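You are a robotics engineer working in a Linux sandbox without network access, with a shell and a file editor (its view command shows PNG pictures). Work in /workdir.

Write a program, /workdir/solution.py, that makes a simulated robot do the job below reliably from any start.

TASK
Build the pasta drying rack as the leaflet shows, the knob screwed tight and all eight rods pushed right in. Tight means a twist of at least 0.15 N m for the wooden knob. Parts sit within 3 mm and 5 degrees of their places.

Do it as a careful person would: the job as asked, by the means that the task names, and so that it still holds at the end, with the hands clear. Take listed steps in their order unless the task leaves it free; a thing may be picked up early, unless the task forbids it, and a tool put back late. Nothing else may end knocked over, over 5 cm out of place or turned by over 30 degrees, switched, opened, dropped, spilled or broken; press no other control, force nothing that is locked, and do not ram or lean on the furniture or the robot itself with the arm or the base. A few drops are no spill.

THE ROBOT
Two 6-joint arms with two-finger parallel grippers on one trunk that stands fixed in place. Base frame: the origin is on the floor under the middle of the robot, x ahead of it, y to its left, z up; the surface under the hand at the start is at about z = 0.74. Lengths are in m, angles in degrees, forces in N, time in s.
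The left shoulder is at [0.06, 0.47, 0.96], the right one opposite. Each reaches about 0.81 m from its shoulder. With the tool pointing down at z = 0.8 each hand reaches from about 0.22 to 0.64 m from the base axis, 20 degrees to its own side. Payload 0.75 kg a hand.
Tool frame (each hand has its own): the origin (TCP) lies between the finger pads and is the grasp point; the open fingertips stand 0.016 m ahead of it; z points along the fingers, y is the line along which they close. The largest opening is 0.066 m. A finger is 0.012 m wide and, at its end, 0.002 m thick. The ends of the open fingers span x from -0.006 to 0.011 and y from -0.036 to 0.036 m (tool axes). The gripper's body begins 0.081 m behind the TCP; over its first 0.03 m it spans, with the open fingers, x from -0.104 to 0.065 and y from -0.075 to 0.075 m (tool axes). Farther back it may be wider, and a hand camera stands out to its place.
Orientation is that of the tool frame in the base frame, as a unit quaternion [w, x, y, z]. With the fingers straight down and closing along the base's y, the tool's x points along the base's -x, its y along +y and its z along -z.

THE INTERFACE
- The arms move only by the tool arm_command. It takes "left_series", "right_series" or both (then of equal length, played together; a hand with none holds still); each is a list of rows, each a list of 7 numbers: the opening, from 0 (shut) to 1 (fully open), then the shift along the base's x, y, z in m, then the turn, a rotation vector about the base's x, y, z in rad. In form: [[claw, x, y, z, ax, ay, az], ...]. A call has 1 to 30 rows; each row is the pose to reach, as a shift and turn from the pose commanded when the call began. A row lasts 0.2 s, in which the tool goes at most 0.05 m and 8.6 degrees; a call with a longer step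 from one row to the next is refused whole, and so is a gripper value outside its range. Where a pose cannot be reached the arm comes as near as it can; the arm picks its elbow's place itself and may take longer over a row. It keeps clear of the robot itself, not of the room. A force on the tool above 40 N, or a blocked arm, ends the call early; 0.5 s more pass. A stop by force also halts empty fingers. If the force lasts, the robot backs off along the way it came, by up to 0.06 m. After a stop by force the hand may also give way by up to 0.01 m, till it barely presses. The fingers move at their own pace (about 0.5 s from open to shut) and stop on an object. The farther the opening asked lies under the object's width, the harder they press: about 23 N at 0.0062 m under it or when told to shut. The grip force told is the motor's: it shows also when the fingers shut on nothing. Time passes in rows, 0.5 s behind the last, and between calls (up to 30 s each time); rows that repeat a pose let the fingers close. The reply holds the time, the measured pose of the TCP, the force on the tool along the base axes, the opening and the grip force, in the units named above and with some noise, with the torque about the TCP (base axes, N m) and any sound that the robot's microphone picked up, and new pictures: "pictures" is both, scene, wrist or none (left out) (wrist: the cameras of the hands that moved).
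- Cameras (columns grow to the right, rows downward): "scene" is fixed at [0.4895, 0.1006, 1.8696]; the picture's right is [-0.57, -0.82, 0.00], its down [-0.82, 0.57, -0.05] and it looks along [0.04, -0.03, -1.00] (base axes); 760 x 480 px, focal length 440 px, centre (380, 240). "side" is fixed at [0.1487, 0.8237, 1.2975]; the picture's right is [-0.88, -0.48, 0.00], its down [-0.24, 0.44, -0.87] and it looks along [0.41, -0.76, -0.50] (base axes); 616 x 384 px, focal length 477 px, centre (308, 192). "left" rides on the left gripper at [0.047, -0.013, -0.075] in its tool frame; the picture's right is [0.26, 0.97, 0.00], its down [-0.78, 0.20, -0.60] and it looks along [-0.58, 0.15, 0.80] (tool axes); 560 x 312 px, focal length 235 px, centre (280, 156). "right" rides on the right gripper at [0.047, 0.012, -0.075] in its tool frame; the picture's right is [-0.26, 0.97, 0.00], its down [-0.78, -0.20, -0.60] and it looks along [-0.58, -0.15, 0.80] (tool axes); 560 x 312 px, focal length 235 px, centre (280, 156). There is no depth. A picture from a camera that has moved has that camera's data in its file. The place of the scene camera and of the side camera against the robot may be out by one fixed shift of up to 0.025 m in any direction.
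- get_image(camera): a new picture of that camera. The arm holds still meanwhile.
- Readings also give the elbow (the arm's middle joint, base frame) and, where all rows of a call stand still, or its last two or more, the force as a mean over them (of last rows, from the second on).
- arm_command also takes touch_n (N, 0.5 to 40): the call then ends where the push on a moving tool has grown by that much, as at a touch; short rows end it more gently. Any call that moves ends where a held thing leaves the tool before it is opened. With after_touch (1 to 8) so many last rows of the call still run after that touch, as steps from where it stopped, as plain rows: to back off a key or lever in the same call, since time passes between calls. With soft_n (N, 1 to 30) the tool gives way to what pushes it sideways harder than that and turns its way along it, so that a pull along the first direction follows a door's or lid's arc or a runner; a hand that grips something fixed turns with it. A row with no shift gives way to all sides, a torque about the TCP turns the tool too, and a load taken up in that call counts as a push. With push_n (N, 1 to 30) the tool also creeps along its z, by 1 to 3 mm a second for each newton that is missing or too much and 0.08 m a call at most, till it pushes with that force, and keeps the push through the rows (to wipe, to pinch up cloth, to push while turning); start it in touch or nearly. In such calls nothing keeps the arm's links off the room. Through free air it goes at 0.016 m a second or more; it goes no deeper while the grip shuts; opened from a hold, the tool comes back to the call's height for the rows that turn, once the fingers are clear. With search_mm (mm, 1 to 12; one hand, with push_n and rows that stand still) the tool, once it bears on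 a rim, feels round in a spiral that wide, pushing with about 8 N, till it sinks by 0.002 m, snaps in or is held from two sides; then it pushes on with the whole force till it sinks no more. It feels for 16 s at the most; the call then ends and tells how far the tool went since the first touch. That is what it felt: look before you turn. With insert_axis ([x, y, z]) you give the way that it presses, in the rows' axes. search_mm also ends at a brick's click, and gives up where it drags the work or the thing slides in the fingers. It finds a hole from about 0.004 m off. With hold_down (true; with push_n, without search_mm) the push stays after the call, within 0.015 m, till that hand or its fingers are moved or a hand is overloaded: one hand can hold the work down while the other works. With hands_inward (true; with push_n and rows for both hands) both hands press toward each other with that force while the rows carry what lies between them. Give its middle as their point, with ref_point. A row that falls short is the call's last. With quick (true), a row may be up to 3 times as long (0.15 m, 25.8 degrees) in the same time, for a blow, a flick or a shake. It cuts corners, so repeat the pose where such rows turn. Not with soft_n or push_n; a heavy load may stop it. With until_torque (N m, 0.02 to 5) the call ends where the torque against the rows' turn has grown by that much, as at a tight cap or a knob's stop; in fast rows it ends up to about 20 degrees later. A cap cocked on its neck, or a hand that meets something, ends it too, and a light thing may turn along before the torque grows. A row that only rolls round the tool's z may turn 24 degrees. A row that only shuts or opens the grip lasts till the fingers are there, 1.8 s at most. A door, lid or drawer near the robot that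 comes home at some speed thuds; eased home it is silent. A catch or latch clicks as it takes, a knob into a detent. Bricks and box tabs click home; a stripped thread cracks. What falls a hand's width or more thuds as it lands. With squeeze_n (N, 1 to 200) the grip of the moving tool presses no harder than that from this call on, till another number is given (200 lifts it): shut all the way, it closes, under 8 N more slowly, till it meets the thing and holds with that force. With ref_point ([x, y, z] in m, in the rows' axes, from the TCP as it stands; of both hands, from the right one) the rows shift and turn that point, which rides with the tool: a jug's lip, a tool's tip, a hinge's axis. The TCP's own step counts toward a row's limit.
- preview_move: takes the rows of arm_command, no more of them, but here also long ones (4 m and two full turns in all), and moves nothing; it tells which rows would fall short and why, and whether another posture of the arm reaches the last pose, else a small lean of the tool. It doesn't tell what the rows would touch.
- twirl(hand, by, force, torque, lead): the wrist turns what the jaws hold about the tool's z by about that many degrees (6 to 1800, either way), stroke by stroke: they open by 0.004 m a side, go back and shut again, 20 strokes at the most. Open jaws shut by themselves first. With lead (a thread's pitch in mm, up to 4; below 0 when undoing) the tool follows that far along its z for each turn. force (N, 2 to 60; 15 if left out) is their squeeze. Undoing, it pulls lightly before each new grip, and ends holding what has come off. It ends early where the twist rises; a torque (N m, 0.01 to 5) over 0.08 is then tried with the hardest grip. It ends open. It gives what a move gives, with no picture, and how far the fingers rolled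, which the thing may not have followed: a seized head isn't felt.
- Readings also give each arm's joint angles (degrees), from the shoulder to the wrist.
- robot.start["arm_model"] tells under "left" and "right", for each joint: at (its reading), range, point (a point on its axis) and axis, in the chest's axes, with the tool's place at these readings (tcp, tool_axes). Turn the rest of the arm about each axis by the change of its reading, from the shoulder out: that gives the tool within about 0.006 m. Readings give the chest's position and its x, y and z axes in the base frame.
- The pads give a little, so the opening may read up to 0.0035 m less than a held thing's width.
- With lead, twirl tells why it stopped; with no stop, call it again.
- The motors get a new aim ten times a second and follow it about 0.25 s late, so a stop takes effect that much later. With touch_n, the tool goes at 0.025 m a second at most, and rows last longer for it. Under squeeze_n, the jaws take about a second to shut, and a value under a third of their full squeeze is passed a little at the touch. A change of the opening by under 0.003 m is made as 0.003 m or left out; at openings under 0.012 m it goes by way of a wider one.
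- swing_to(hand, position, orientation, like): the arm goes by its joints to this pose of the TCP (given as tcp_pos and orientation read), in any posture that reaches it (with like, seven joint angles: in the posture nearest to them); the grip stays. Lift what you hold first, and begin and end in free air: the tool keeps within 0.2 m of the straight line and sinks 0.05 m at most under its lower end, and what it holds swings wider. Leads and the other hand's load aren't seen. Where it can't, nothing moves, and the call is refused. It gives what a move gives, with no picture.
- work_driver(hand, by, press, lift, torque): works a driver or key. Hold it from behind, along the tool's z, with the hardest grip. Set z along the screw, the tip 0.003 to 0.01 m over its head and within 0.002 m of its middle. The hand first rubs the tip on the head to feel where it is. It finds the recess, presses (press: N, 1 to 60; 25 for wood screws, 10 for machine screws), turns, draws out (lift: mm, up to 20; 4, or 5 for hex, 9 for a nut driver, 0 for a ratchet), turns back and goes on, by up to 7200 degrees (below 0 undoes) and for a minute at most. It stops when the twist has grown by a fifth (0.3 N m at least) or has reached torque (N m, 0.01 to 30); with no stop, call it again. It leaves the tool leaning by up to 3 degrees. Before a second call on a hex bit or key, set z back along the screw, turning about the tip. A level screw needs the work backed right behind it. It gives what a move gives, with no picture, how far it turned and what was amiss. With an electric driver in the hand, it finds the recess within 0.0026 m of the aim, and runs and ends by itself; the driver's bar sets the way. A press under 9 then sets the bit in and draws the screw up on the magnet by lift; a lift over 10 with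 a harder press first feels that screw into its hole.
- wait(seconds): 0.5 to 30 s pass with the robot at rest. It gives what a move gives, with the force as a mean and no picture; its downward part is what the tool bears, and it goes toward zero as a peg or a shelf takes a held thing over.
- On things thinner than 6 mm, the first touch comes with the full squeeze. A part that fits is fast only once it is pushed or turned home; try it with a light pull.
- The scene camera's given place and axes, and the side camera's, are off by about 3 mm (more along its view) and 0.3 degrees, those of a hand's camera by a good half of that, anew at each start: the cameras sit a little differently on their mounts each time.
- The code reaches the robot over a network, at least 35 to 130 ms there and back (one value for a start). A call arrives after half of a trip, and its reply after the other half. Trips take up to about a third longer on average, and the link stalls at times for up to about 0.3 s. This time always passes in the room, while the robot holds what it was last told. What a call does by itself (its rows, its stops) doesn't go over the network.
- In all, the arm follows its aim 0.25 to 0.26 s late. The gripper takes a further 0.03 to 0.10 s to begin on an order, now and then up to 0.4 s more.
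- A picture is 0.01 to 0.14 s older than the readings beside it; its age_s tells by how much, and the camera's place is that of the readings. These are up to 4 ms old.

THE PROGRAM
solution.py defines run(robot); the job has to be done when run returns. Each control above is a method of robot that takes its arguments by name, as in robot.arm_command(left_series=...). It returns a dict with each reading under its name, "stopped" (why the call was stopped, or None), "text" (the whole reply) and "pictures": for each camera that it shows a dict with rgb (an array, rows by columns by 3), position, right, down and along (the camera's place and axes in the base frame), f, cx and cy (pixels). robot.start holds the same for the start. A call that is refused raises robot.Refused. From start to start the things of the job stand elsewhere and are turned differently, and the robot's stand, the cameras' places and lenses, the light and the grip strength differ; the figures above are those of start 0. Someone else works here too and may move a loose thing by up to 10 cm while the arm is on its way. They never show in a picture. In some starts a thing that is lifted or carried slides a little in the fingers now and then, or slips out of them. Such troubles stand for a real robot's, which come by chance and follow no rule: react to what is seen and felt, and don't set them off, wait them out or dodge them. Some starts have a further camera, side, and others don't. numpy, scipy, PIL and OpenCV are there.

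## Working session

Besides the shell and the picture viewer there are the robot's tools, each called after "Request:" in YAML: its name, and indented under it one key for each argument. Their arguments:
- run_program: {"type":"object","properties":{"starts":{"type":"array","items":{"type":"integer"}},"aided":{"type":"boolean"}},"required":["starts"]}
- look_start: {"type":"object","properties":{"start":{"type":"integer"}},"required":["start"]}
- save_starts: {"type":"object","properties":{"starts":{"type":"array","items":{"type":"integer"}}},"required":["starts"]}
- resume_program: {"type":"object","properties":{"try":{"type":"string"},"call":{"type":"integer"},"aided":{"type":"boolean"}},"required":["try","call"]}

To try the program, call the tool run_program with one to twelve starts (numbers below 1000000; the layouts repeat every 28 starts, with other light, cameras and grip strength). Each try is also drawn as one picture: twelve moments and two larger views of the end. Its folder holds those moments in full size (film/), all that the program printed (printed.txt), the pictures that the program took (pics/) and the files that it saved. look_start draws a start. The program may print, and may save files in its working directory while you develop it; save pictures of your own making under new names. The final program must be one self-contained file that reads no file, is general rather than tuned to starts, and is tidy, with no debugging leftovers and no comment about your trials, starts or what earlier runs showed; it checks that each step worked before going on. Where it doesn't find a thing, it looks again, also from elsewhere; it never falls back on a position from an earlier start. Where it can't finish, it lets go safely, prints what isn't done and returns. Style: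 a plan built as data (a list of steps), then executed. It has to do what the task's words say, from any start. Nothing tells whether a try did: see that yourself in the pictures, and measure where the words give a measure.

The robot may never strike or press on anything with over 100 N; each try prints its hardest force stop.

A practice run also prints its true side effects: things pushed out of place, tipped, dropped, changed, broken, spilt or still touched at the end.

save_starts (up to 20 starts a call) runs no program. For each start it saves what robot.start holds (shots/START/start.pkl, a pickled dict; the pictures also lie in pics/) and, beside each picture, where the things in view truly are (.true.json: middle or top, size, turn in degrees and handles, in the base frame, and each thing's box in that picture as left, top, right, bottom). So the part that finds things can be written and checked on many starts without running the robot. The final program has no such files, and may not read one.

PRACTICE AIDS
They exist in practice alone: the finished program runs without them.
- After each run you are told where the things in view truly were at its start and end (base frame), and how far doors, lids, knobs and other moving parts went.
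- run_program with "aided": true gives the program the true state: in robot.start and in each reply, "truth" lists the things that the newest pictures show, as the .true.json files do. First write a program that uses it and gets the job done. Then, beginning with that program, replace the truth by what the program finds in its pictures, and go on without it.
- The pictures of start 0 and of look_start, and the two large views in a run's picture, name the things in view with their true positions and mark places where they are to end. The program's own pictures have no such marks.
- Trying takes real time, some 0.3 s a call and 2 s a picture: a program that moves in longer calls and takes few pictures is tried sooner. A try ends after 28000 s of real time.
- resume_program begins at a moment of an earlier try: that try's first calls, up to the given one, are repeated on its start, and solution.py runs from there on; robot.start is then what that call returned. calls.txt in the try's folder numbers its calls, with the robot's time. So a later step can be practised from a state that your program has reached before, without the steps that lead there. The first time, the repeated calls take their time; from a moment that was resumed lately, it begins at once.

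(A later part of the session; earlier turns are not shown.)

```bash
cd /workdir; cat dev/src/40_world.py dev/src/55_lookout.py
```

```text
# ---------------------------------------------------------------- what the robot knows of the room

TABLE = 0.74
FURNITURE = [span((100, 1400), (-1200, 1200), (300, 1000 * TABLE)), span((-300, 190), (-700, 700), (300, 850))]
VIEW_JITTER, VIEW_ERROR = spread(0.6, 0.6, 0.13, 0.13), spread(3, 3, 0.45, 0.45)
GRIP_DEPTH = 0.008
PLAY = {"post": spread(0.2, 0.4, 0.7, 1.0), "pale hub": spread(0.25, 0.4, 0.5, 1.2),
        "spacer": spread(0.25, 0.4, 0.5, 1.2), "dark hub": spread(0.25, 0.5, 0.5, 1.2), "knob": spread(0.5, 2, 2, 0)}
DROOP = 2.3 * DEG
FAINTNESS = {"knob": 0.08}


def camera_pose(picture):
    U, _, V = np.linalg.svd(np.array([picture["right"], picture["down"], picture["along"]], float).T)
    return Pose(picture["position"], U @ V)


def bulk_of(things):
    return [box for thing in things for box in placed(thing.pose, thing.shape.bulk)]


def lying(things, freedom):
    """Guesses that let the things slide and turn on the table, the rods together with their rests."""
    guesses = {thing: Guess(thing.pose, freedom) for thing in things if thing.kind != "rod"}
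    rests = [thing for thing in things if thing.kind == "rest"]
    for rod in (thing for thing in things if thing.kind == "rod"):
        rest = min(rests, key=lambda rest: norm(rest.pose.p - rod.pose.p))
        guesses[rod] = Guess(rest.pose.inv() @ rod.pose, None, guesses[rest])
    return guesses


class Thing:
    """A thing on the table, or carried by a hand or another thing, from which its place then counts."""

    def __init__(self, name, place):
        self.name, self.place, self.carrier, self.seat = name, place, None, None
        self.missing, self.tumbled, self.entered, self.order = False, False, False, None
        self.kind = name.rstrip("0123456789 ")
        self.shape = SHAPES[self.kind]

    @property
    def pose(self):
        return self.place if self.carrier is None else self.carrier.pose @ self.place

    @property
    def arm(self):
        return self.carrier if isinstance(self.carrier, Arm) else None

    def rests_on(self, other):
        return self is other or isinstance(self.carrier, Thing) and self.carrier.rests_on(other)

    def pose_in(self, view):
        return view.tools[self.arm.name] @ self.place if self.arm else self.pose

    def hand_over(self, carrier, seat=None):
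        pose = self.pose
        self.carrier, self.seat, self.entered = carrier, seat, False
        self.place = pose if carrier is None else carrier.pose.inv() @ pose

    def lose(self):
        self.hand_over(None)
        self.missing = True

    def freedom(self, wide):
        """The unknown of its place, and how that moves it; 'wide' widens the ways in which it can slide."""
        if self.arm:
            swivel = 2.0 * wide if self.kind == "knob" else 0.7
            slide = 0.05 if self.entered else 1.5 * wide
            unknown = Unknown(np.r_[np.array([slide, 0.5, slide]) / 1000, np.array([swivel, 1.5 * wide, swivel]) * DEG])
            return unknown, carried(self.place.shifted(-GRIP_DEPTH * UP))
        spin = min(wide * max(1.0, 0.05 / self.shape.bulk[0][1].max()), 15)
        if self.kind == "foot":
            unknown, change = Unknown(spread(2 * wide, 1.5, 0.4, spin)), carried(Pose(R=self.place.R))
            resting = Pose((*self.place.p[:2], TABLE), rz(self.place.yaw))
        elif self.carrier is None:
            height, tip = (2 * wide, 1.5 * wide) if self.tumbled else (0.8, 0.7 if self.kind == "post" else 0.3)
            return Unknown(spread(2 * wide, height, tip, spin)), carried(Pose(R=self.place.R))
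        elif self.kind == "rod":
            out, down = unit(self.seat.p * (1, 1, 0)), -np.sign(self.carrier.pose.R[2, 2]) * UP
            tip = Pose(self.seat.p - out * ROD_LENGTH / 2, np.c_[down, np.cross(out, down), out])
            unknown = Unknown(np.r_[np.array([0.3, 0.2, 2 * wide]) / 1000, np.array([1.5, 0.7, 0]) * DEG])
            change, resting = carried(tip.inv() @ self.seat), tip @ Pose(R=ry(DROOP)) @ tip.inv() @ self.seat
        else:
            widening = (1, 1, 1, wide, wide, 1) if self.kind == "post" else (1, 1, wide, 1, 1, 1)
            unknown, change, resting = Unknown(PLAY[self.kind] * widening), np.eye(6), self.seat
        unknown.expected = np.linalg.solve(change, self.place.step_to(resting))
        return unknown, change


class Shot:
    """A picture with the joint readings of its moment."""

    def __init__(self, world, name, picture):
        self.name, self.picture = name, picture
        self.joints = {hand: arm.read_q() for hand, arm in world.arms.items()}
        self.openings = {hand: arm.opening for hand, arm in world.arms.items()}
        if name in HANDS:
            chain, q = world.arms[name].chain, self.joints[name]
            tool, read = camera_pose(picture) @ world.told_mounts[name].inv(), chain.pose(q)
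            J = chain.jacobian(q, read.p)
            miss = np.r_[tool.p - read.p, rotvec(tool.R @ read.R.T)]
            self.joints[name] = q + J.T @ np.linalg.solve(J @ J.T + 1e-4 * np.eye(6), miss)


class World:
    """Where the cameras and the things are."""

    def __init__(self, link):
        self.link = link
        self.arms = {hand: Arm(link, hand) for hand in HANDS}
        pictures = link.reading["pictures"]
        self.told_mounts = {hand: self.arms[hand].read_pose().inv() @ camera_pose(pictures[hand]) for hand in HANDS}
        self.mounts = dict(self.told_mounts)
        self.overhead = camera_pose(pictures["scene"])
        self.things = {}

    def all(self, kind):
        return [thing for thing in self.things.values() if thing.kind == kind]

    def nearest_arm(self, point):
        return min(self.arms.values(), key=lambda arm: norm(arm.chain.shoulder - point))

    def other(self, arm):
        return next(other for other in self.arms.values() if other is not arm)

    def held(self, arm):
        return [thing for thing in self.things.values() if thing.arm is arm]

    def free_arms(self):
        return [arm for arm in self.arms.values() if not self.held(arm)]

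    def shoot(self, name):
        return Shot(self, name, self.link.call("get_image", camera=name)["pictures"][name])

    def view(self, shot):
        """The shot as the present calibration explains it."""
        joints = {hand: shot.joints[hand] + arm.zero for hand, arm in self.arms.items()}
        tools = {hand: arm.chain.pose(joints[hand]).shifted(arm.shift) for hand, arm in self.arms.items()}
        view = View(shot.picture, tools[shot.name] @ self.mounts[shot.name] if shot.name in HANDS else self.overhead)
        view.name, view.tools, view.joints = shot.name, tools, joints
        for hand, arm in self.arms.items():
            if hand == shot.name:
                view.mask_fingers(tools[hand], shot.openings[hand])
            else:
                view.solids += arm_boxes(arm, joints[hand], shot.openings[hand])
        return view

    def look(self, name):
        return self.view(self.shoot(name))

    def screened(self, view, sought):
        """The view in which all things but the sought ones only hide what is behind them."""
        view = copy.copy(view)
        view.solids = view.solids + [box for thing in self.things.values() if thing not in sought and not thing.missing
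                                     for box in placed(thing.pose_in(view), thing.shape.solids)]
        return view

    def sighting(self, view, camera, guesses):
        bodies = [(thing.name, thing.shape, guess) for thing, guess in guesses.items()]
        return self.screened(view, guesses), camera, bodies

    def locate(self, views, things, wide=1.0):
        """Fits the things to the views, as the first view's arm has it; the fit's 'places' are the result."""
        things = list(things)
        for thing in things:
            if isinstance(thing.carrier, Thing) and thing.carrier not in things:
                things.append(thing.carrier)
        guesses = {thing: Guess(thing.place, terms=[thing.freedom(wide)]) for thing in things}
        for thing, guess in guesses.items():
            guess.parent = guesses.get(thing.carrier)
        sightings = []
        for view in views:
            held = {thing: Guess(thing.place, None, Guess(view.tools[thing.arm.name]), guess.terms)
                    for thing, guess in guesses.items() if thing.arm}
            near = view.name == views[0].name and norm(view.camera.p - views[0].camera.p) < 0.05
            error = None if view is views[0] else VIEW_JITTER if near else VIEW_ERROR
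            sightings.append(self.sighting(view, Guess(view.camera, error), {**guesses, **held}))
        fit = Fit(sightings).search()
        fit.places = {thing: guess.relative() for thing, guess in guesses.items()}
        note("locate", [v.name for v in views], wide, {t.name: (round(fit.match.get(t.name, 0), 2), round(fit.seen.get(t.name, 0)), (g.terms[0][0].value / spread(1, 1, 1, 1)).round(1).tolist()) for t, g in guesses.items()})
        keep_fit(fit, "locate")
        return fit

    def see(self, views, wanted, others=(), wides=(1.0, 4.0), witnessed=False, least=0.5):
        """Updates the things' places; tells whether the wanted ones were found and, if 'witnessed', another."""
        best, bar = None, 0.0
        for wide in wides:
            fit = self.locate(views, [*wanted, *others], wide)
            matches = [fit.match[thing.name] + FAINTNESS.get(thing.kind, 0) if fit.seen.get(thing.name, 0) > 10 else 0
                       for thing in [*wanted, *others]]
            matches = matches[:len(wanted)] + ([max(matches[len(wanted):])] if witnessed else [])
            if min(matches) > least and sum(matches) > bar:
                best, bar = fit, sum(matches) + 0.08
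            if best and min(matches) > 0.68:
                break
        if best:
            for thing, place in best.places.items():
                if thing in wanted or thing.kind != "rod":
                    thing.place = place
            for view, (_, camera, _) in zip(views, best.sightings):
                view.camera = camera.pose()
        return best is not None

    def rods_on(self, rest):
        return [rod for rod in self.all("rod") if rod.carrier is None and not rod.missing
                and level_distance(rod.pose.p, rest.pose.p) < 0.08 and rod.pose.p[2] > TABLE + 0.013]

    def see_rest(self, view, rest):
        """Updates a rest, which slides easily, by the rods on it."""
        rods = self.rods_on(rest)
        guesses = lying([rest, *rods], spread(8, 0.8, 0.3, 2) * (0.3, 1, 1, 1, 1, 1))
        fit = Fit([self.sighting(view, Guess(view.camera), guesses)]).search()
        note("rest", rest.name, (guesses[rest].own.value / spread(1, 1, 1, 1)).round(1).tolist(), {str(k): round(v, 2) for k, v in fit.match.items()})
        if np.mean([fit.match.get(rod.name, 0) for rod in rods]) > 0.65:
            spin = rz(guesses[rest].own.value[5])
            for thing, guess in guesses.items():
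                thing.place = Pose((*guess.pose().p[:2], thing.pose.p[2]), spin @ thing.pose.R)

    def find_ends(self, views, rod):
        """Shifts a rod along its axis if the views clearly show its ends elsewhere."""
        steps = np.arange(-125, 126) / 1000
        evidence = sum(rod_evidence(self.screened(view, [rod]), rod.pose_in(view), steps) for view in views)
        scores = np.convolve(evidence, np.abs(steps[40:-40]) <= ROD_LENGTH / 2, "valid")
        shifts = steps[85:-85]
        gains = scores - scores[shifts == 0] - 50 * np.abs(shifts)
        shift = shifts[gains.argmax()]
        note("ends", rod.name, round(shift * 1e3), round(gains.max(), 1), gains.max() > 2.5 + 280 * abs(shift))
        if gains.max() > 2.5 + 280 * abs(shift):
            rod.place = rod.place @ Pose(shift * UP)

    def gauge(self, views, rod):
        """Updates a rod in its hub from views of the rack; tells whether they show how far it stands out."""
        unknown, change = rod.freedom(3)
        guess = Guess(rod.place, None, Guess(rod.carrier.pose), [(unknown, change)])
        fit = Fit([self.sighting(view, Guess(view.camera), {rod: guess}) for view in views]).search()
        note("gauge", rod.name, round(fit.match.get(rod.name, 0), 2), round(np.sqrt(unknown.doubt[2, 2]) * 1e3, 2), round(norm(guess.relative().p[:2]) * 1e3, 1))
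        keep_fit(fit, "gauge")
        if fit.match.get(rod.name, 0) < 0.5:
            return False
        rod.place = guess.relative()
        return unknown.doubt[2, 2] < 0.00065 ** 2

    def obstacles(self, arm, ignore=(), other_at=None):
        """Boxes round all that the arm has to keep clear of."""
        other = self.other(arm)
        boxes = FURNITURE + bulk_of(thing for thing in self.things.values() if not thing.arm and thing not in ignore)
        for q in [other.aim] if other_at is None else other_at:
            boxes += [(at, half + 0.006) for at, half in arm_boxes(other, q, other.opening)]
            for thing in self.held(other):
                boxes += placed(other.tool(q) @ thing.place, thing.shape.bulk)
        return boxes

    def space(self, arm, ignore=(), opening=None, other_at=None):
        load = [box for thing in self.held(arm) if thing not in ignore for box in placed(thing.place, thing.shape.bulk)]
        return Space(arm, arm.opening if opening is None else opening, self.obstacles(arm, ignore, other_at), load)

    def travel(self, arm, q):
        """Moves the arm to the joint angles, and the other arm out of its way first."""
        if np.abs(q - arm.aim).max() < 0.1 * DEG:
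            return
        if self.space(arm).gap(q) < min(0.012, self.space(arm, other_at=[]).gap(q)):
            self.park(self.other(arm))
        try:
            path = self.space(arm).route(arm.aim, q)
        except Trouble:
            self.park(self.other(arm))
            path = self.space(arm).route(arm.aim, q)
        self.space(arm).travel(path)

    def park(self, arm):
        """Draws the arm back to its own side, out of the overhead camera's way."""
        pose = Pose((0.27, arm.chain.shoulder[1] * 1.1, 1.08), tool_axes(-arm.chain.sense * 15 * DEG, 30 * DEG))
        q, space = arm.solve(pose), self.space(arm)
        if np.abs(q - arm.aim).max() > 6 * DEG:
            space.travel(space.route(arm.aim, q))

    def sight(self, arm, point, azimuth, tilt, roll, distance):
        """Takes a picture with the hand's camera from about this direction, or None where the arm has no room."""
        space, side, outward = self.space(arm), arm.chain.sense, heading(point - arm.chain.shoulder)
        for farther, steeper in itertools.product((0, 0.04, 0.08), (0, 12, 24, 36)):
            R = tool_axes(outward + side * azimuth * DEG, (tilt + steeper) * DEG, side * roll * DEG)
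            q = arm.posture(Pose(point - R @ (-0.04, 0, distance + farther), R))
            if space.allows(q) and q[4] > 20 * DEG and space.gap(q) > 0.05:
                self.travel(arm, q)
                return self.shoot(arm.name)
        return None


# ---------------------------------------------------------------- finding things, and finding them again

FOUND, SURE = 1.05, 1.15
RESTING_TILTS = {"foot": (0,), "post": (90,), "rod": (90,), "knob": (0, 74, 90, 124, 180)}
RAISED_TOPS = [("rest", (0.065, 0.08), ROD_REST_HEIGHT - ROD_RADIUS), ("foot", FOOT_HALF, FOOT_HEIGHT)]
SMALL_PARTS = ("pale hub", "dark hub", "spacer", "knob")


def restings(kind):
    """The ways in which a thing can lie on a level top, the most upright first."""
    turns = [ry(tilt * DEG) for tilt in RESTING_TILTS.get(kind, (0, 90))]
    return [Pose(-(SHAPES[kind].edges[:, 0] @ R[2]).min() * UP, R) for R in turns]


def square(point, half):
    return np.clip([point[:2] - half, point[:2] + half], *WORK_AREA)


class Lookout:
    """Keeps track of the things that lie loose on the table."""

    def __init__(self, world):
        self.world = world

    def survey(self):
        world = self.world
        world.things = {}
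        for arm in world.arms.values():
            arm.rest()
            world.park(arm)
        overview = world.shoot("scene")
        groups = [(kind, {kind: Pose()}) for kind in ("leaflet", "foot")]
        groups += [("rods on rest", {f"rest {i + 1}": Pose(), **{f"rod {4 * i + j + 1}": ON_REST[j] for j in range(4)}})
                   for i in range(2)]
        groups += [(kind, {kind: Pose()}) for kind in ("spacer", "dark hub", "knob", "pale hub")]
        groups += [("post in holder", {"holder": Pose(), "post": IN_HOLDER})]
        for kind, members in groups:
            quality, pose = Search(world.screened(world.view(overview), ()), kind).best()
            note("survey", kind, round(quality, 2), pose.p, round(pose.yaw / DEG))
            for name, offset in members.items():
                world.things[name] = Thing(name, pose @ offset)
                world.things[name].missing = quality < FOUND and kind != "leaflet"
        Calibration(world).run(overview)
        for kind, members in groups:
            things = [world.things[name] for name in members]
            if things[0].missing:
                quality, pose, _ = self.hunt(things, [(kind, Pose())])[0]
                if quality < FOUND:
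                    raise Trouble(f"the {kind} is nowhere to be seen")
                for thing, offset in zip(things, members.values()):
                    thing.place, thing.missing = pose @ offset, False

    def heights(self, places):
        """The height of what a thing would lie on at each of the places."""
        heights, points = np.full(len(places), TABLE), np.c_[places, np.full(len(places), TABLE)]
        for kind, half, top in RAISED_TOPS:
            for thing in self.world.all(kind):
                heights[np.all(np.abs(thing.pose.local(points)[:, :2]) < half, 1) & (not thing.missing)] = TABLE + top
        return heights

    def search(self, view, things, ways, area=WORK_AREA):
        """How well the likeliest of the ways (kind, resting) suits the view, its pose and its kind."""
        view = self.world.screened(view, [other for other in self.world.things.values()
                                          if other.kind == "rest" or any(map(other.rests_on, things))])
        found = [(*Search(view, kind, resting).best(area, self.heights), kind) for kind, resting in ways]
        note("search", view.name, [(kind, round(q, 2), pose.p.round(3).tolist()) for q, pose, kind in found])
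        return max(found, key=lambda each: each[0])

    def sights(self, spot, azimuths, distance):
        """Views of the spot from these sides, as far as a free hand has room for them."""
        world = self.world
        arms = sorted(world.free_arms(), key=lambda arm: norm(arm.chain.shoulder - spot))
        for arm, azimuth in itertools.product(arms, azimuths):
            shot = world.sight(arm, spot, azimuth, 15, 0, distance)
            if shot:
                yield world.view(shot)

    def hunt(self, things, ways):
        """Searches from above, then with the hands' cameras; gives the likeliest finds, the best first."""
        world, last, found = self.world, things[0].pose.p * (1, 1, 0) + TABLE * UP, []
        for arm in world.arms.values():
            world.park(arm)
        view = world.look("scene")
        for _ in range(3):
            found.append(self.search(view, things, ways))
            view.solids = view.solids + placed(found[-1][1], SHAPES[found[-1][2]].bulk)
        grid = [np.array([x, y, TABLE]) for x in (0.4, 0.7) for y in (-0.42, -0.14, 0.14, 0.42)]
        spots = [(pose.p, 0.04) for quality, pose, _ in found if quality > 0.85]
        spots += [(spot, 0.22) for spot in [last] + sorted(grid, key=lambda spot: norm(spot - last))]
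        for spot, half in spots:
            for view in itertools.islice(self.sights(spot, (0, -30, 30), 0.22), 1):
                found.append(self.search(view, things, ways, square(spot, half)))
                if found[-1][0] > SURE:
                    return found[-1:]
        return sorted(found, key=lambda each: -each[0])[:4]

    def scrutinise(self, thing):
        """Finds out from two sides how a fallen part lies, perhaps leaning on something; tells whether it is there."""
        world, first = self.world, thing.place
        body, half = max(thing.shape.bulk, key=lambda box: box[1].prod())
        views = list(itertools.islice(self.sights(first(body.p), (-35, 35, 0), 0.09 + 1.5 * half.max()), 2))
        if not views:
            return False
        places = [first] + [self.search(view, [thing], [(thing.kind, resting)], square(first.p, 0.02 + half.max()))[1]
                            for view in views for resting in restings(thing.kind)]
        places += [place.swung(place(body.p), np.pi * UP) for place in places if thing.kind in ("post", "knob")]
        for wide, count in ((6, 4), (4, 2), (2, 1)):
            fits = []
            for place in places:
                thing.place = place
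                fits.append(world.locate(views, [thing], wide))
            fits.sort(key=lambda fit: -fit.score)
            places = [fit.places[thing] for fit in fits[:count]]
            note("scrutinise", wide, [(round(fit.score), round(fit.match.get(thing.name, 0), 2), round(fit.places[thing].lean / DEG), round(heading(fit.places[thing].R[:, 2]) / DEG)) for fit in fits[:5] if fit.score > 0])
        there = fits[0].match.get(thing.name, 0) > 0.56 and fits[0].score > 20
        thing.place = places[0] if there else first
        note("scrutinised", thing.name, there, len(views), thing.pose(body.p).round(3).tolist(), round(thing.pose.lean / DEG), truth_of(world, thing.name))
        return there

    def retrieve(self, thing):
        """Finds a thing that was moved or has fallen."""
        things, ways, yaw = [thing], [(thing.kind, resting) for resting in restings(thing.kind)[:2]], thing.pose.yaw
        if thing.kind == "post":
            things, ways = things + self.world.all("holder"), ways + [("post in holder", Pose())]
        for quality, pose, kind in self.hunt(things, ways):
            thing.place, thing.tumbled = pose, kind not in ("foot", "post in holder")
            if kind in (*SMALL_PARTS, "post") and self.scrutinise(thing) or quality > FOUND:
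                break
        else:
            raise Trouble(f"the {thing.name} is nowhere to be seen")
        if kind == "post in holder":
            things[1].place, thing.place = pose, pose @ IN_HOLDER
        if kind == "foot":
            thing.place = pose @ Pose(R=rz(yaw - pose.yaw - wrap(yaw - pose.yaw, np.pi / 2)))
        thing.missing = False

    def review(self):
        """Looks from above whether the loose parts are still where they were, and finds those that are not."""
        world = self.world
        view = world.look("scene")
        for thing in world.things.values():
            if thing.carrier is None and thing.kind in COLOURS and thing.kind not in ("leaflet", "rod"):
                standing = thing.kind == "post" and not thing.tumbled
                things = [world.things["holder"], thing] if standing else [thing]
                pose = things[0].pose
                sought = [other for other in world.things.values() if any(map(other.rests_on, things))]
                search = Search(world.screened(view, sought), "post in holder" if standing else thing.kind,
                                Pose(R=pose.R) if thing.tumbled else Pose())
                if not thing.missing and search.shown(pose.p) > 0.9:
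                    quality = search.best(square(pose.p, 0.012), lambda places: pose.p[2])[0]
                    note("review", thing.name, round(quality, 2))
                    thing.missing = quality < 0.8
        for thing in world.things.values():
            if thing.missing:
                self.retrieve(thing)
```

```bash
cd /workdir; cat dev/src/45_search.py dev/src/70_rack.py dev/src/90_run.py
```

```text
# ---------------------------------------------------------------- searching the table

WORK_AREA = np.array([(0.22, -0.72), (0.95, 0.72)])
ANY = 9.0


def tint(brightness, redness, yellowness):
    """Ranges of a colour's brightness, red over green and green over blue, as logarithms against the table's."""
    return np.array([brightness, redness, yellowness]).T


PALE = tint((0.2, ANY), (-0.17, -0.03), (-0.2, 0.03))
REDDISH = tint((-1.0, 0.0), (0.17, 0.45), (-0.2, 0.25))
BORE = tint((-ANY, -0.8), (-ANY, ANY), (-ANY, ANY)), Shape().box(0.003, 0.003, HUB_HEIGHT - 0.004, HUB_HEIGHT - 0.003)
COLOURS = {
    "leaflet": [(tint((-0.2, ANY), (-0.27, -0.13), (-0.4, -0.2)), None)],
    "foot": [(tint((0.2, ANY), (-0.3, -0.2), (-0.45, -0.3)), None)],
    "spacer": [(tint((-0.8, 0.5), (-0.9, -0.36), (-0.45, -0.15)), None)],
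    "pale hub": [(PALE, None), BORE], "dark hub": [(REDDISH, None), BORE],
    "knob": [(tint((-1.4, 0.45), (0.28, 0.6), (-0.2, 0.55)), None)],
    "rods on rest": [(PALE, None)], "rod": [(PALE, None)], "post": [(PALE, None)],
    "post in holder": [
        (tint((-0.45, -0.15), (0.035, 0.11), (-0.07, 0.08)), Shape().box(HOLDER_HALF, HOLDER_HALF, 0.029, 0.03)),
        (tint((-0.3, ANY), (-0.2, -0.02), (-0.2, 0.15)), Shape().box(0.008, 0.008, 0.06, 0.25)),
        (tint((-1.0, ANY), (-0.35, -0.13), (-0.5, -0.24)), Shape().box(0.001, 0.001, 0.273, 0.279))],
}


def tints(view):
    tint = np.log(view.image + 4) @ TINTING
    points = np.array([(x, y, TABLE) for x in np.arange(0.28, 0.75, 0.01) for y in np.arange(-0.5, 0.5, 0.01)])
    pixels = view.project(points)
    x, y = pixels[view.shows(pixels) & ~hidden(view.camera.p, points, view.solids)].round().astype(int).T
    return tint - np.median(tint[y, x], 0) if len(x) > 50 else np.zeros_like(tint)


def uncovered(view):
    """Where nothing that is known is in the way."""
    clear = view.clear.copy()
    for at, half in view.solids:
        corners = at(half * list(itertools.product((1, -1), repeat=3)))
        if view.camera.local(corners)[:, 2].min() > 0.02:
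            cv2.fillConvexPoly(clear, cv2.convexHull(view.project(corners).round().astype(np.int32)), 0)
    return clear > 0


class Search:
    """Looks all over the table in one view for a kind of thing in one way of lying, by its colours and its edges."""

    def __init__(self, view, kind, resting=Pose()):
        self.view, self.kind, self.resting = view, kind, resting
        self.random = random = np.random.default_rng(0)
        self.clear, seen = uncovered(view), tints(view)
        shape = Shape().add(SHAPES[kind], resting)
        self.size = max(half.max() for _, half in shape.bulk)
        self.patches = []
        for (low, high), part in COLOURS[kind][:None if resting.lean < 0.3 else 1]:
            apart = (seen - np.clip(seen, low, high)) / (0.1, 0.025, 0.04)
            likeness = np.where(self.clear, np.exp(-0.5 * (apart ** 2).sum(2)), 0.25)
            self.patches.append((cv2.dilate(likeness, None) if self.patches else likeness, self.within(part or shape)))
        points = self.patches[0][1]
        around = points + unit(random.normal(size=points.shape) * (1, 1, 0)) * 0.018
        self.around = around[np.linalg.norm(around[:, None, :2] - points[:, :2], axis=2).min(1) > 0.009][:70]
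        lengths = np.linalg.norm(shape.edges[:, 1] - shape.edges[:, 0], axis=1)
        chosen = random.choice(len(lengths), 200 if shape.sharp.mean() > 0.6 else 600, p=lengths / lengths.sum())
        a, b, *self.faces = shape.edges[chosen].transpose(1, 0, 2)
        self.points, self.ways, self.sharp = a + (b - a) * random.random((len(a), 1)), unit(b - a), shape.sharp[chosen]

    def within(self, shape):
        areas = np.array([np.sort(half)[1:].prod() for _, half in shape.solids])
        boxes = [shape.solids[i] for i in self.random.choice(len(areas), 1500, p=areas / areas.sum())]
        return np.array([at(half * self.random.uniform(-1, 1, 3)) for at, half in boxes])

    def pixels(self, points, places):
        """Where the points show when the thing is at each of the places (x, y, z, yaw)."""
        cos, sin, (x, y, z) = np.cos(places[:, 3:]), np.sin(places[:, 3:]), points.T
        return self.view.project(places[:, None, :3] + np.stack([cos * x - sin * y, sin * x + cos * y, z + 0 * cos], 2))

    def cells(self, pixels):
        columns, rows = np.clip(pixels + 0.5, 0, np.array(self.clear.shape[::-1]) - 1).astype(int).transpose(2, 0, 1)
        return rows, columns

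    def shown(self, point):
        """The share of the thing that nothing hides when it is at the point."""
        return self.clear[self.cells(self.pixels(self.patches[0][1], np.r_[point, 0][None]))].mean()

    def contrast(self, places):
        """How much better the colours suit in the thing than round it."""
        shares = [likeness[self.cells(self.pixels(points[:20 if i else 80], places))].mean(1)
                  for i, (likeness, points) in enumerate(self.patches)]
        shares[0] -= self.patches[0][0][self.cells(self.pixels(self.around, places))].mean(1) / len(shares)
        return np.prod(np.maximum(shares, 0) + 0.05, 0) ** (1 / len(shares))

    def edginess(self, places, reach):
        """The share of the thing's edges that have an edge of the picture near them."""
        (x, y, z), cos, sin = (self.view.camera.p - places[:, :3]).T, np.cos(places[:, 3]), np.sin(places[:, 3])
        eyes = np.c_[cos * x + sin * y, cos * y - sin * x, z]
        one, other = (eyes @ face.T - (self.points * face).sum(1) for face in self.faces)
        shown = np.where(self.sharp, np.maximum(one, other) > 0, one * other < 0)
        pixels = self.pixels(self.points, places)
        along, cells = self.pixels(self.points + 0.001 * self.ways, places) - pixels, self.cells(pixels)
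        layers = np.round(np.arctan2(-along[..., 0], along[..., 1]) / (np.pi / 8)).astype(int) % 8
        nearness = np.where(self.clear[cells], self.view.edge_map(reach)[(layers, *cells)], 0.3)
        return (nearness * shown).sum(1) / (shown.sum(1) + 1)

    def best(self, area=WORK_AREA, heights=lambda places: TABLE):
        """How well the likeliest pose suits the view, from 0 to 2, and that pose; by a narrowing random search."""
        yaw = 50 * DEG if self.kind == "leaflet" else np.pi
        count = int(np.clip(60000 * np.prod(area[1] - area[0]), 3000, 60000))
        places = self.random.uniform((*area[0], 0, -yaw), (*area[1], 0, yaw), (count, 4))
        places[:, 2] = heights(places[:, :2])
        scores = np.concatenate([self.contrast(part) for part in np.array_split(places, 20)])
        places = places[np.argsort(-scores)[:count // 30]]
        for reach, step in ((4, 0.01), (4, 0.006), (2, 0.004), (2, 0.002), (1, 0.001), (1, 0)):
            places[:, :2] = np.clip(places[:, :2], *area)
            places[:, 2] = heights(places[:, :2])
            scores = self.contrast(places) + self.edginess(places, reach)
            order, best = np.argsort(-scores), []
            while len(order) and len(best) < 12:
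                best.append(order[0])
                order = order[np.linalg.norm(places[order, :2] - places[order[0], :2], axis=1) > 0.012]
            leaders = places[best]
            jitter = self.random.normal(size=(120, len(best), 4)) * np.geomspace(0.05, 5, 120)[:, None, None]
            places = (leaders + jitter * step * np.array([1, 1, 0, 0.7 / self.size])).reshape(-1, 4)
        if self.sharp.mean() < 0.6 or self.kind == "leaflet":
            return scores.max(), Pose(leaders[0, :3], rz(leaders[0, 3])) @ self.resting
        leaders = leaders[scores[best] > 0.7 * scores.max()][:5]
        return max((self.polished(place + (0, 0, 0, spin * DEG)) for place in leaders for spin in (0, 30, -30)),
                   key=lambda found: found[0])

    def polished(self, place):
        start = Pose(place[:3], rz(place[3])) @ self.resting
        guess = Guess(start, terms=[(Unknown(spread(3, 0.1, 0.1, min(10, 0.6 / self.size))), carried(Pose(R=start.R)))])
        match = Fit([(self.view, Guess(self.view.camera), [(self.kind, SHAPES[self.kind], guess)])]).search(2).match
        pose = guess.pose() @ self.resting.inv()
        return self.contrast(np.r_[pose.p, pose.yaw][None])[0] + match.get(self.kind, 0), guess.pose()


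# ---------------------------------------------------------------- the steps of the job

KNOB_REACH = 0.492
KNOB_LOOSE, KNOB_TIGHT = 0.2452, 0.239
LEVELS = {"pale hub": POST_SHOULDER, "spacer": POST_SHOULDER + HUB_HEIGHT,
          "dark hub": POST_SHOULDER + HUB_HEIGHT + SPACER_HEIGHT}
TWIST_SOUGHT, TWIST_ENOUGH = 0.28, 0.21
HOLES = [(hub, number) for hub in HUBS for number in range(4)]


def symmetries(kind):
    """The poses, in its own axes, in which a part takes up the same room."""
    turns = [Pose(R=rz(angle * DEG)) for angle in range(0, 360, 30 if kind in ("rod", "knob") else 90)]
    if kind in ("post", "knob"):
        return turns
    flip = Pose((0, 0, 2 * GRIP_POINTS[kind][0] * (kind != "rod")), rx(np.pi))
    return turns + [each @ flip for each in turns]


class Rack:
    """What it takes to build the rack."""

    def __init__(self, world):
        self.world, self.hands, self.lookout = world, Hands(world), Lookout(world)
        self.emptied = []

    def survey(self):
        self.lookout.survey()

    def empty_hands(self):
        for thing in self.world.things.values():
            if thing.arm:
                self.hands.put_down(thing.arm, thing, thing.pose.p)

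    def drags(self):
        """Ways (cost, points, small parts in the way, boxes swept) for the foot to come within the knob's reach."""
        world, foot = self.world, self.world.things["foot"]
        others = [thing for thing in world.things.values() if thing is not foot and not thing.arm]
        boxes = [(thing, at, half) for thing in others for at, half in placed(thing.pose, thing.shape.bulk)]
        owners, boxes = np.array([box[0].name for box in boxes]), stacked([box[1:] for box in boxes])
        small, overhang = np.isin(owners, SMALL_PARTS), FOOT_HALF * np.abs(foot.pose.R[0, :2]).sum()
        for arm, radius, angle in itertools.product(world.arms.values(), (0.475, 0.45), range(36, 70, 3)):
            x, y, _ = arm.chain.shoulder
            goal = (x, y, TABLE) + radius * rz(-np.sign(y) * angle * DEG)[:, 0]
            if goal[0] - overhang < 0.215:
                continue
            cost = ((level_distance(goal, world.other(arm).chain.shoulder) - 0.58) / 0.05) ** 2
            away = {thing.name: level_distance(goal, thing.pose.p) for thing in others}
            cost += sum((max(0, 0.3 - away[name]) / 0.06) ** 2 for name in ("rest 1", "rest 2", "holder"))
            crowding = {name for name in away if name in SMALL_PARTS and away[name] < 0.15}
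            aside = np.cross(UP, unit(goal - foot.pose.p))
            for bend, share in [(0, 0.5), *itertools.product((-0.1, -0.05, 0.05, 0.1), (0.15, 0.5, 0.85))]:
                corners = [foot.pose.p, foot.pose.p + share * (goal - foot.pose.p) + bend * aside, goal]
                points = np.vstack([np.linspace(a, b, 9)[1:] for a, b in zip(corners, corners[1:])])
                swept = [box for point in points for box in placed(Pose(point, foot.pose.R), foot.shape.bulk)]
                gaps = gaps_between(boxes, stacked(swept))
                now = gaps_between(boxes, stacked(bulk_of([foot])))
                close = gaps < np.minimum(0.022, now - 0.003)
                if not (close & ~small).any():
                    blockers = [thing for thing in others if thing.name in crowding | set(owners[close])]
                    effort = 5 * len(blockers) + 15 * abs(bend) + 3 * norm(goal - foot.pose.p)
                    yield cost + effort, [corners[0], *points[1::2]], blockers, swept

    def bring_foot(self):
        """Slides the foot to where a hand can turn the knob from straight above."""
        world, foot, planner = self.world, self.world.things["foot"], self.hands.planner
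        for _ in range(8):
            self.lookout.review()
            if level_distance(foot.pose.p, world.nearest_arm(foot.pose.p).chain.shoulder) < KNOB_REACH:
                return
            for _, points, blockers, swept in sorted(self.drags(), key=lambda drag: drag[0] + planner.chance()):
                how = planner.drag(foot, points, blockers)
                if how:
                    break
            else:
                self.empty_hands()
                raise Trouble("the foot has no way to come within reach")
            note("drag", how[0].name, np.array(points)[:, :2].round(3).tolist(), [b.name for b in blockers])
            if blockers:
                self.hands.shift(blockers[0], blockers[0].pose.p, [(at, half + 0.02) for at, half in swept])
            else:
                self.hands.drag(foot, points, *how)
            for arm in world.arms.values():
                world.park(arm)
        raise Trouble("the foot does not come within reach")

    def stand_post(self):
        """Stands the post in the foot, after bringing that within reach again if it has been moved."""
        if self.world.things["post"].seat is None:
            self.bring_foot()
        self.hands.join([self.world.things["post"]], self.joint("post"), self.world.arms.values())

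    def joint(self, name):
        """Where the named part goes."""
        things = self.world.things
        post, stack = things["post"], [things[part] for part in reversed(LEVELS) if things[part].seat is not None]
        if name == "post":
            seats = [Pose((0, 0, FOOT_HEIGHT)) @ each for each in symmetries(name)]
            return Joint(things["foot"], seats, (0, 0, FOOT_HEIGHT), -UP, TENON_LENGTH)
        if name == "knob":
            seats = [Pose((0, 0, KNOB_LOOSE)) @ each for each in symmetries(name)]
            return Joint(post, seats, (0, 0, STUD_TOP), -UP, STUD_TOP - KNOB_LOOSE, 10 * DEG, stack)
        seats = [Pose((0, 0, LEVELS[name]), rz(45 * DEG * (name == "dark hub"))) @ each for each in symmetries(name)]
        return Joint(post, seats, (0, 0, NECK_TOP), -UP, NECK_TOP - LEVELS[name], 40 * DEG,
                     [post] + [thing for thing in stack if thing.name != name])

    def fit_part(self, name):
        if self.world.things[name].carrier is None:
            self.lookout.review()
        self.hands.join([self.world.things[name]], self.joint(name), self.world.arms.values())

    def twist(self, arm):
        return abs(arm.read("moment")[2])

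    def stroke(self, arm, end, snug):
        """Turns the held knob towards the wrist's end angle; gives the twists felt in small steps once it is snug."""
        twists, way = [], np.sign(end - arm.aim[5])
        while (end - arm.aim[5]) * way > 5 * DEG:
            if snug:
                arm.roll(arm.aim[5] + way * 4 * DEG, 4 * DEG)
                twists.append(self.twist(arm))
                if max(twists) > TWIST_SOUGHT or len(twists) > 7 and min(twists[-6:]) > 0.14:
                    break
                snug = len(twists) < 6 or max(twists[-6:]) > 0.14
            else:
                angle = arm.aim[5] + way * min(50 * DEG, (end - arm.aim[5]) * way)
                stopped = arm.roll(angle, 8 * DEG, until_torque=0.1)
                snug = stopped or self.twist(arm) > 0.15
                note("turn", round(arm.aim[5] / DEG), stopped, self.twist(arm))
        return twists

    def tighten_knob(self):
        world, knob, joint = self.world, self.world.things["knob"], self.joint("knob")
        if knob.carrier is not joint.carrier:
            self.fit_part("knob")
        arm = world.nearest_arm(knob.pose.p)
        begin, end = arm.zero[5] + np.array([-150, 150]) * DEG * arm.chain.sense

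        def grip(height=0.0):
            """The wrist wound back, with the fingers round the knob's rim."""
            point = joint.carrier.pose((0, 0, knob.place.p[2] + 0.028 + height))
            q = arm.solve(Pose(point, tool_axes(heading(point - arm.chain.shoulder), 0)))
            return np.r_[q[:5], begin]

        arm.set_opening(0.048)
        postures = [grip(), np.r_[grip()[:5], 0], np.r_[grip()[:5], np.pi / 2], grip(0.03)]
        self.hands.post_hands(arm, joint, [(knob.shape, knob.pose, joint.opening)], postures)
        twists = []
        for stroke in range(16):
            if not self.hands.watch(arm, knob, joint, (1, 3)) and stroke == 0:
                raise Trouble("the knob is not to be seen on the post")
            arm.settle(arm.tool(grip()), 0.0012, tries=3)
            arm.set_opening(0)
            try:
                if not self.hands.holds(arm, knob):
                    if arm.opening < 0.015:
                        knob.lose()
                    raise Trouble("the fingers did not close on the knob")
                arm.press(arm.target, -2.5 * UP * (knob.place.p[2] > KNOB_LOOSE - 0.002))
                twists = self.stroke(arm, end, bool(twists) and twists[-1] > 0.14)
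            finally:
                arm.set_opening(0.048)
            note("stroke", stroke, round(knob.place.p[2] * 1e3, 1), twists, truth_of(world, "knob"), truth_of(world, "foot"))
            knob.seat = Pose((0, 0, max(KNOB_TIGHT, knob.seat.p[2] - 0.0008)), knob.seat.R)
            arm.glide(arm.target.shifted(0.02 * UP))
            if max(twists, default=0) > TWIST_SOUGHT or len(twists) > 7 and np.median(twists[-4:]) > TWIST_ENOUGH:
                self.hands.watch(arm, knob, joint, (1, 3))
                note("tight", knob.place.p * 1e3)
                if knob.place.p[2] > KNOB_TIGHT + 0.0028:
                    raise Trouble("the knob has seized before it is down")
                print(f"The knob is down, with a twist of {max(twists):.2f} N m as read at the wrist.")
                return
            arm.roll(begin, 20 * DEG)
        raise Trouble("the knob does not come tight")

    def hole(self, name, number):
        """The joint of one of the hub's holes, its hand and the rod in it; those to the left are the left hand's."""
        world, hub, rank = self.world, self.world.things[name], (0, 3, 1, 2)[number]
        if hub.order is None:
            hub.order = sorted(map(rod_hole, range(4)), key=lambda mouth: -(hub.pose @ mouth).p[1])
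        mouth = hub.order[rank]
        seats = [mouth @ Pose((0, 0, ROD_LENGTH / 2 - ROD_DEPTH)) @ each for each in symmetries("rod")]
        witnesses = [hub] + [world.things[other] for other in SMALL_PARTS if other != name]
        rods = [rod for rod in world.all("rod") if rod.carrier is hub and unit(rod.seat.p[:2]) @ mouth.R[:2, 2] > 0.9]
        joint = Joint(hub, seats, mouth.p, -mouth.R[:, 2], ROD_DEPTH, None, witnesses)
        return joint, world.arms[HANDS[rank // 2]], rods

    def spare_rods(self):
        return [rod for rod in self.world.all("rod") if rod.seat is None and not rod.missing]

    def can_pick(self, rod, filled=(), emptied=()):
        """Whether a hand could pick the rod up if these holes were filled and those emptied."""
        world, things = self.world, self.world.things
        joints, gone = [self.hole(*each)[0] for each in filled], [self.hole(*each)[2][0] for each in emptied]
        world.things = {name: thing for name, thing in things.items() if thing not in gone}
        world.things.update({joint: Thing("rod", joint.carrier.pose @ joint.seats[0]) for joint in joints})
        try:
            return self.hands.planner.grasp(rod, None, world.arms.values(), 12.0) is not None
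        finally:
            world.things = things

    def rods_for(self, hole):
        """The rods to choose from: one that would soon be covered, else a fallen one, else any, the nearest first."""
        (joint, arm, _), spare = self.hole(*hole), self.spare_rods()
        centre = joint.carrier.pose.p
        spare.sort(key=lambda rod: ((rod.pose.p[1] > centre[1]) != (arm.name == "left"), norm(rod.pose.p - centre)))
        if any(rod.arm for rod in spare) or self.hands.planner.whim > 1:
            return spare
        coming = [hole] + [other for other in HOLES if other != hole and not self.hole(*other)[2]]
        lasting = {rod: next((count for count in range(len(coming), 0, -1) if self.can_pick(rod, coming[:count])), 0)
                   for rod in spare if self.can_pick(rod)}
        queue = sorted(lasting, key=lasting.get)
        note("lasting", {rod.name: count for rod, count in lasting.items()})
        if any(lasting[rod] <= index for index, rod in enumerate(queue)):
            return queue[:1]
        return [rod for rod in queue if rod.tumbled and self.hands.planner.grasp(rod, None, [arm], 12.0)][:1] or spare

    def uncover(self, rod):
        """Takes out the fewest fitted rods that keep the hands from a fallen one."""
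        filled = [hole for hole in reversed(HOLES) if self.hole(*hole)[2]]
        if self.can_pick(rod) or not self.can_pick(rod, emptied=filled):
            return
        choices = (holes for count in range(1, len(filled) + 1) for holes in itertools.combinations(filled, count))
        for hole in next((holes for holes in choices if self.can_pick(rod, emptied=holes)), ()):
            joint, _, rods = self.hole(*hole)
            note("uncover", rod.name, hole)
            self.emptied.insert(0, hole)
            self.hands.take_out(rods[0], joint, lambda place: level_distance(place.p, rod.pose.p) > ROD_LENGTH)

    def fill(self, hole):
        joint, arm, rods = self.hole(*hole)
        self.hands.join(rods or self.rods_for(hole), joint, [arm])

    def fit_rod(self, name, number):
        """Fills a hole, or checks a filled one; holes that had to be emptied are filled again first."""
        if len(self.world.free_arms()) == len(HANDS):
            for rod in self.spare_rods():
                self.uncover(rod)
        while self.emptied:
            self.fill(self.emptied[0])
            self.emptied.pop(0)
        self.fill((name, number))

    def recover(self):
        """After a mishap: frees the hands, puts down what keeps failing, and finds what was dropped or moved."""
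        world = self.world
        for arm in world.arms.values():
            arm.rest()
            for thing in world.held(arm):
                if not self.hands.holds(arm, thing):
                    thing.lose()
            if not world.held(arm):
                arm.set_opening(max(arm.opening, 0.03))
            space = world.space(arm)
            for step in (-0.05 * arm.target.R[:, 2], 0.05 * UP) if space.gap(arm.aim) < 0.01 else ():
                q = arm.posture(arm.target.shifted(step))
                if q is not None and space.gap(q) > space.gap(arm.aim) and np.abs(q - arm.aim).max() < 0.6:
                    arm.glide(arm.tool(q), 0.006)
                    break
        for arm in world.arms.values():
            for thing in world.held(arm):
                if self.hands.planner.whim == 3 and thing.kind != "post":
                    thing.tumbled = True
                    self.hands.put_down(arm, thing, thing.pose.p)
            world.park(arm)
        self.lookout.review()

    def withdraw(self):
        """Puts down whatever is still held, and takes the hands clear."""
            self.empty_hands()
        for arm in self.world.arms.values():
            with contextlib.suppress(Trouble):
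                self.world.park(arm)


# ---------------------------------------------------------------- the plan

PLAN = [
    ("find the parts", Rack.survey),
    ("bring the foot within reach", Rack.bring_foot),
    ("stand the post in the foot", Rack.stand_post),
    ("slide the pale hub onto the post", Rack.fit_part, "pale hub"),
    ("slide the spacer onto the post", Rack.fit_part, "spacer"),
    ("slide the dark hub onto the post", Rack.fit_part, "dark hub"),
    ("set the knob on the post", Rack.fit_part, "knob"),
    ("screw the knob tight", Rack.tighten_knob),
    *[(f"push rod {number + 1} into the {hub}", Rack.fit_rod, hub, number) for hub, number in HOLES],
    *[(f"check rod {number + 1} of the {hub}", Rack.fit_rod, hub, number)
      for number in (0, 2, 1, 3) for hub in HUBS],
]
ATTEMPTS = 10


def carry_out(rack, title, action, *arguments):
    """Does one step, with new attempts after mishaps; tells whether it worked."""
    for attempt in range(ATTEMPTS):
        rack.hands.planner.whim = attempt % 4
        try:
            if attempt and action is not Rack.survey:
                rack.recover()
            action(rack, *arguments)
            return True
        except Exception as error:
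            note("TROUBLE", error, "" if isinstance(error, Trouble) else traceback.format_exc())
            print(f"Mishap in the step '{title}': {str(error).split(';')[0]}.")
    return False


def build(rack, plan):
    for index, step in enumerate(plan):
        note("STEP", step[0], rack.world.link.reading["time_s"], round(time.process_time()))
        if not carry_out(rack, *step):
            print("Not done: " + "; ".join(title for title, *_ in plan[index:]) + ".")
            break
        checkpoint(rack.world, step[0])
    else:
        print("The rack is built.")
    rack.withdraw()


def run(robot):
    build(Rack(World(Link(robot))), PLAN)
```

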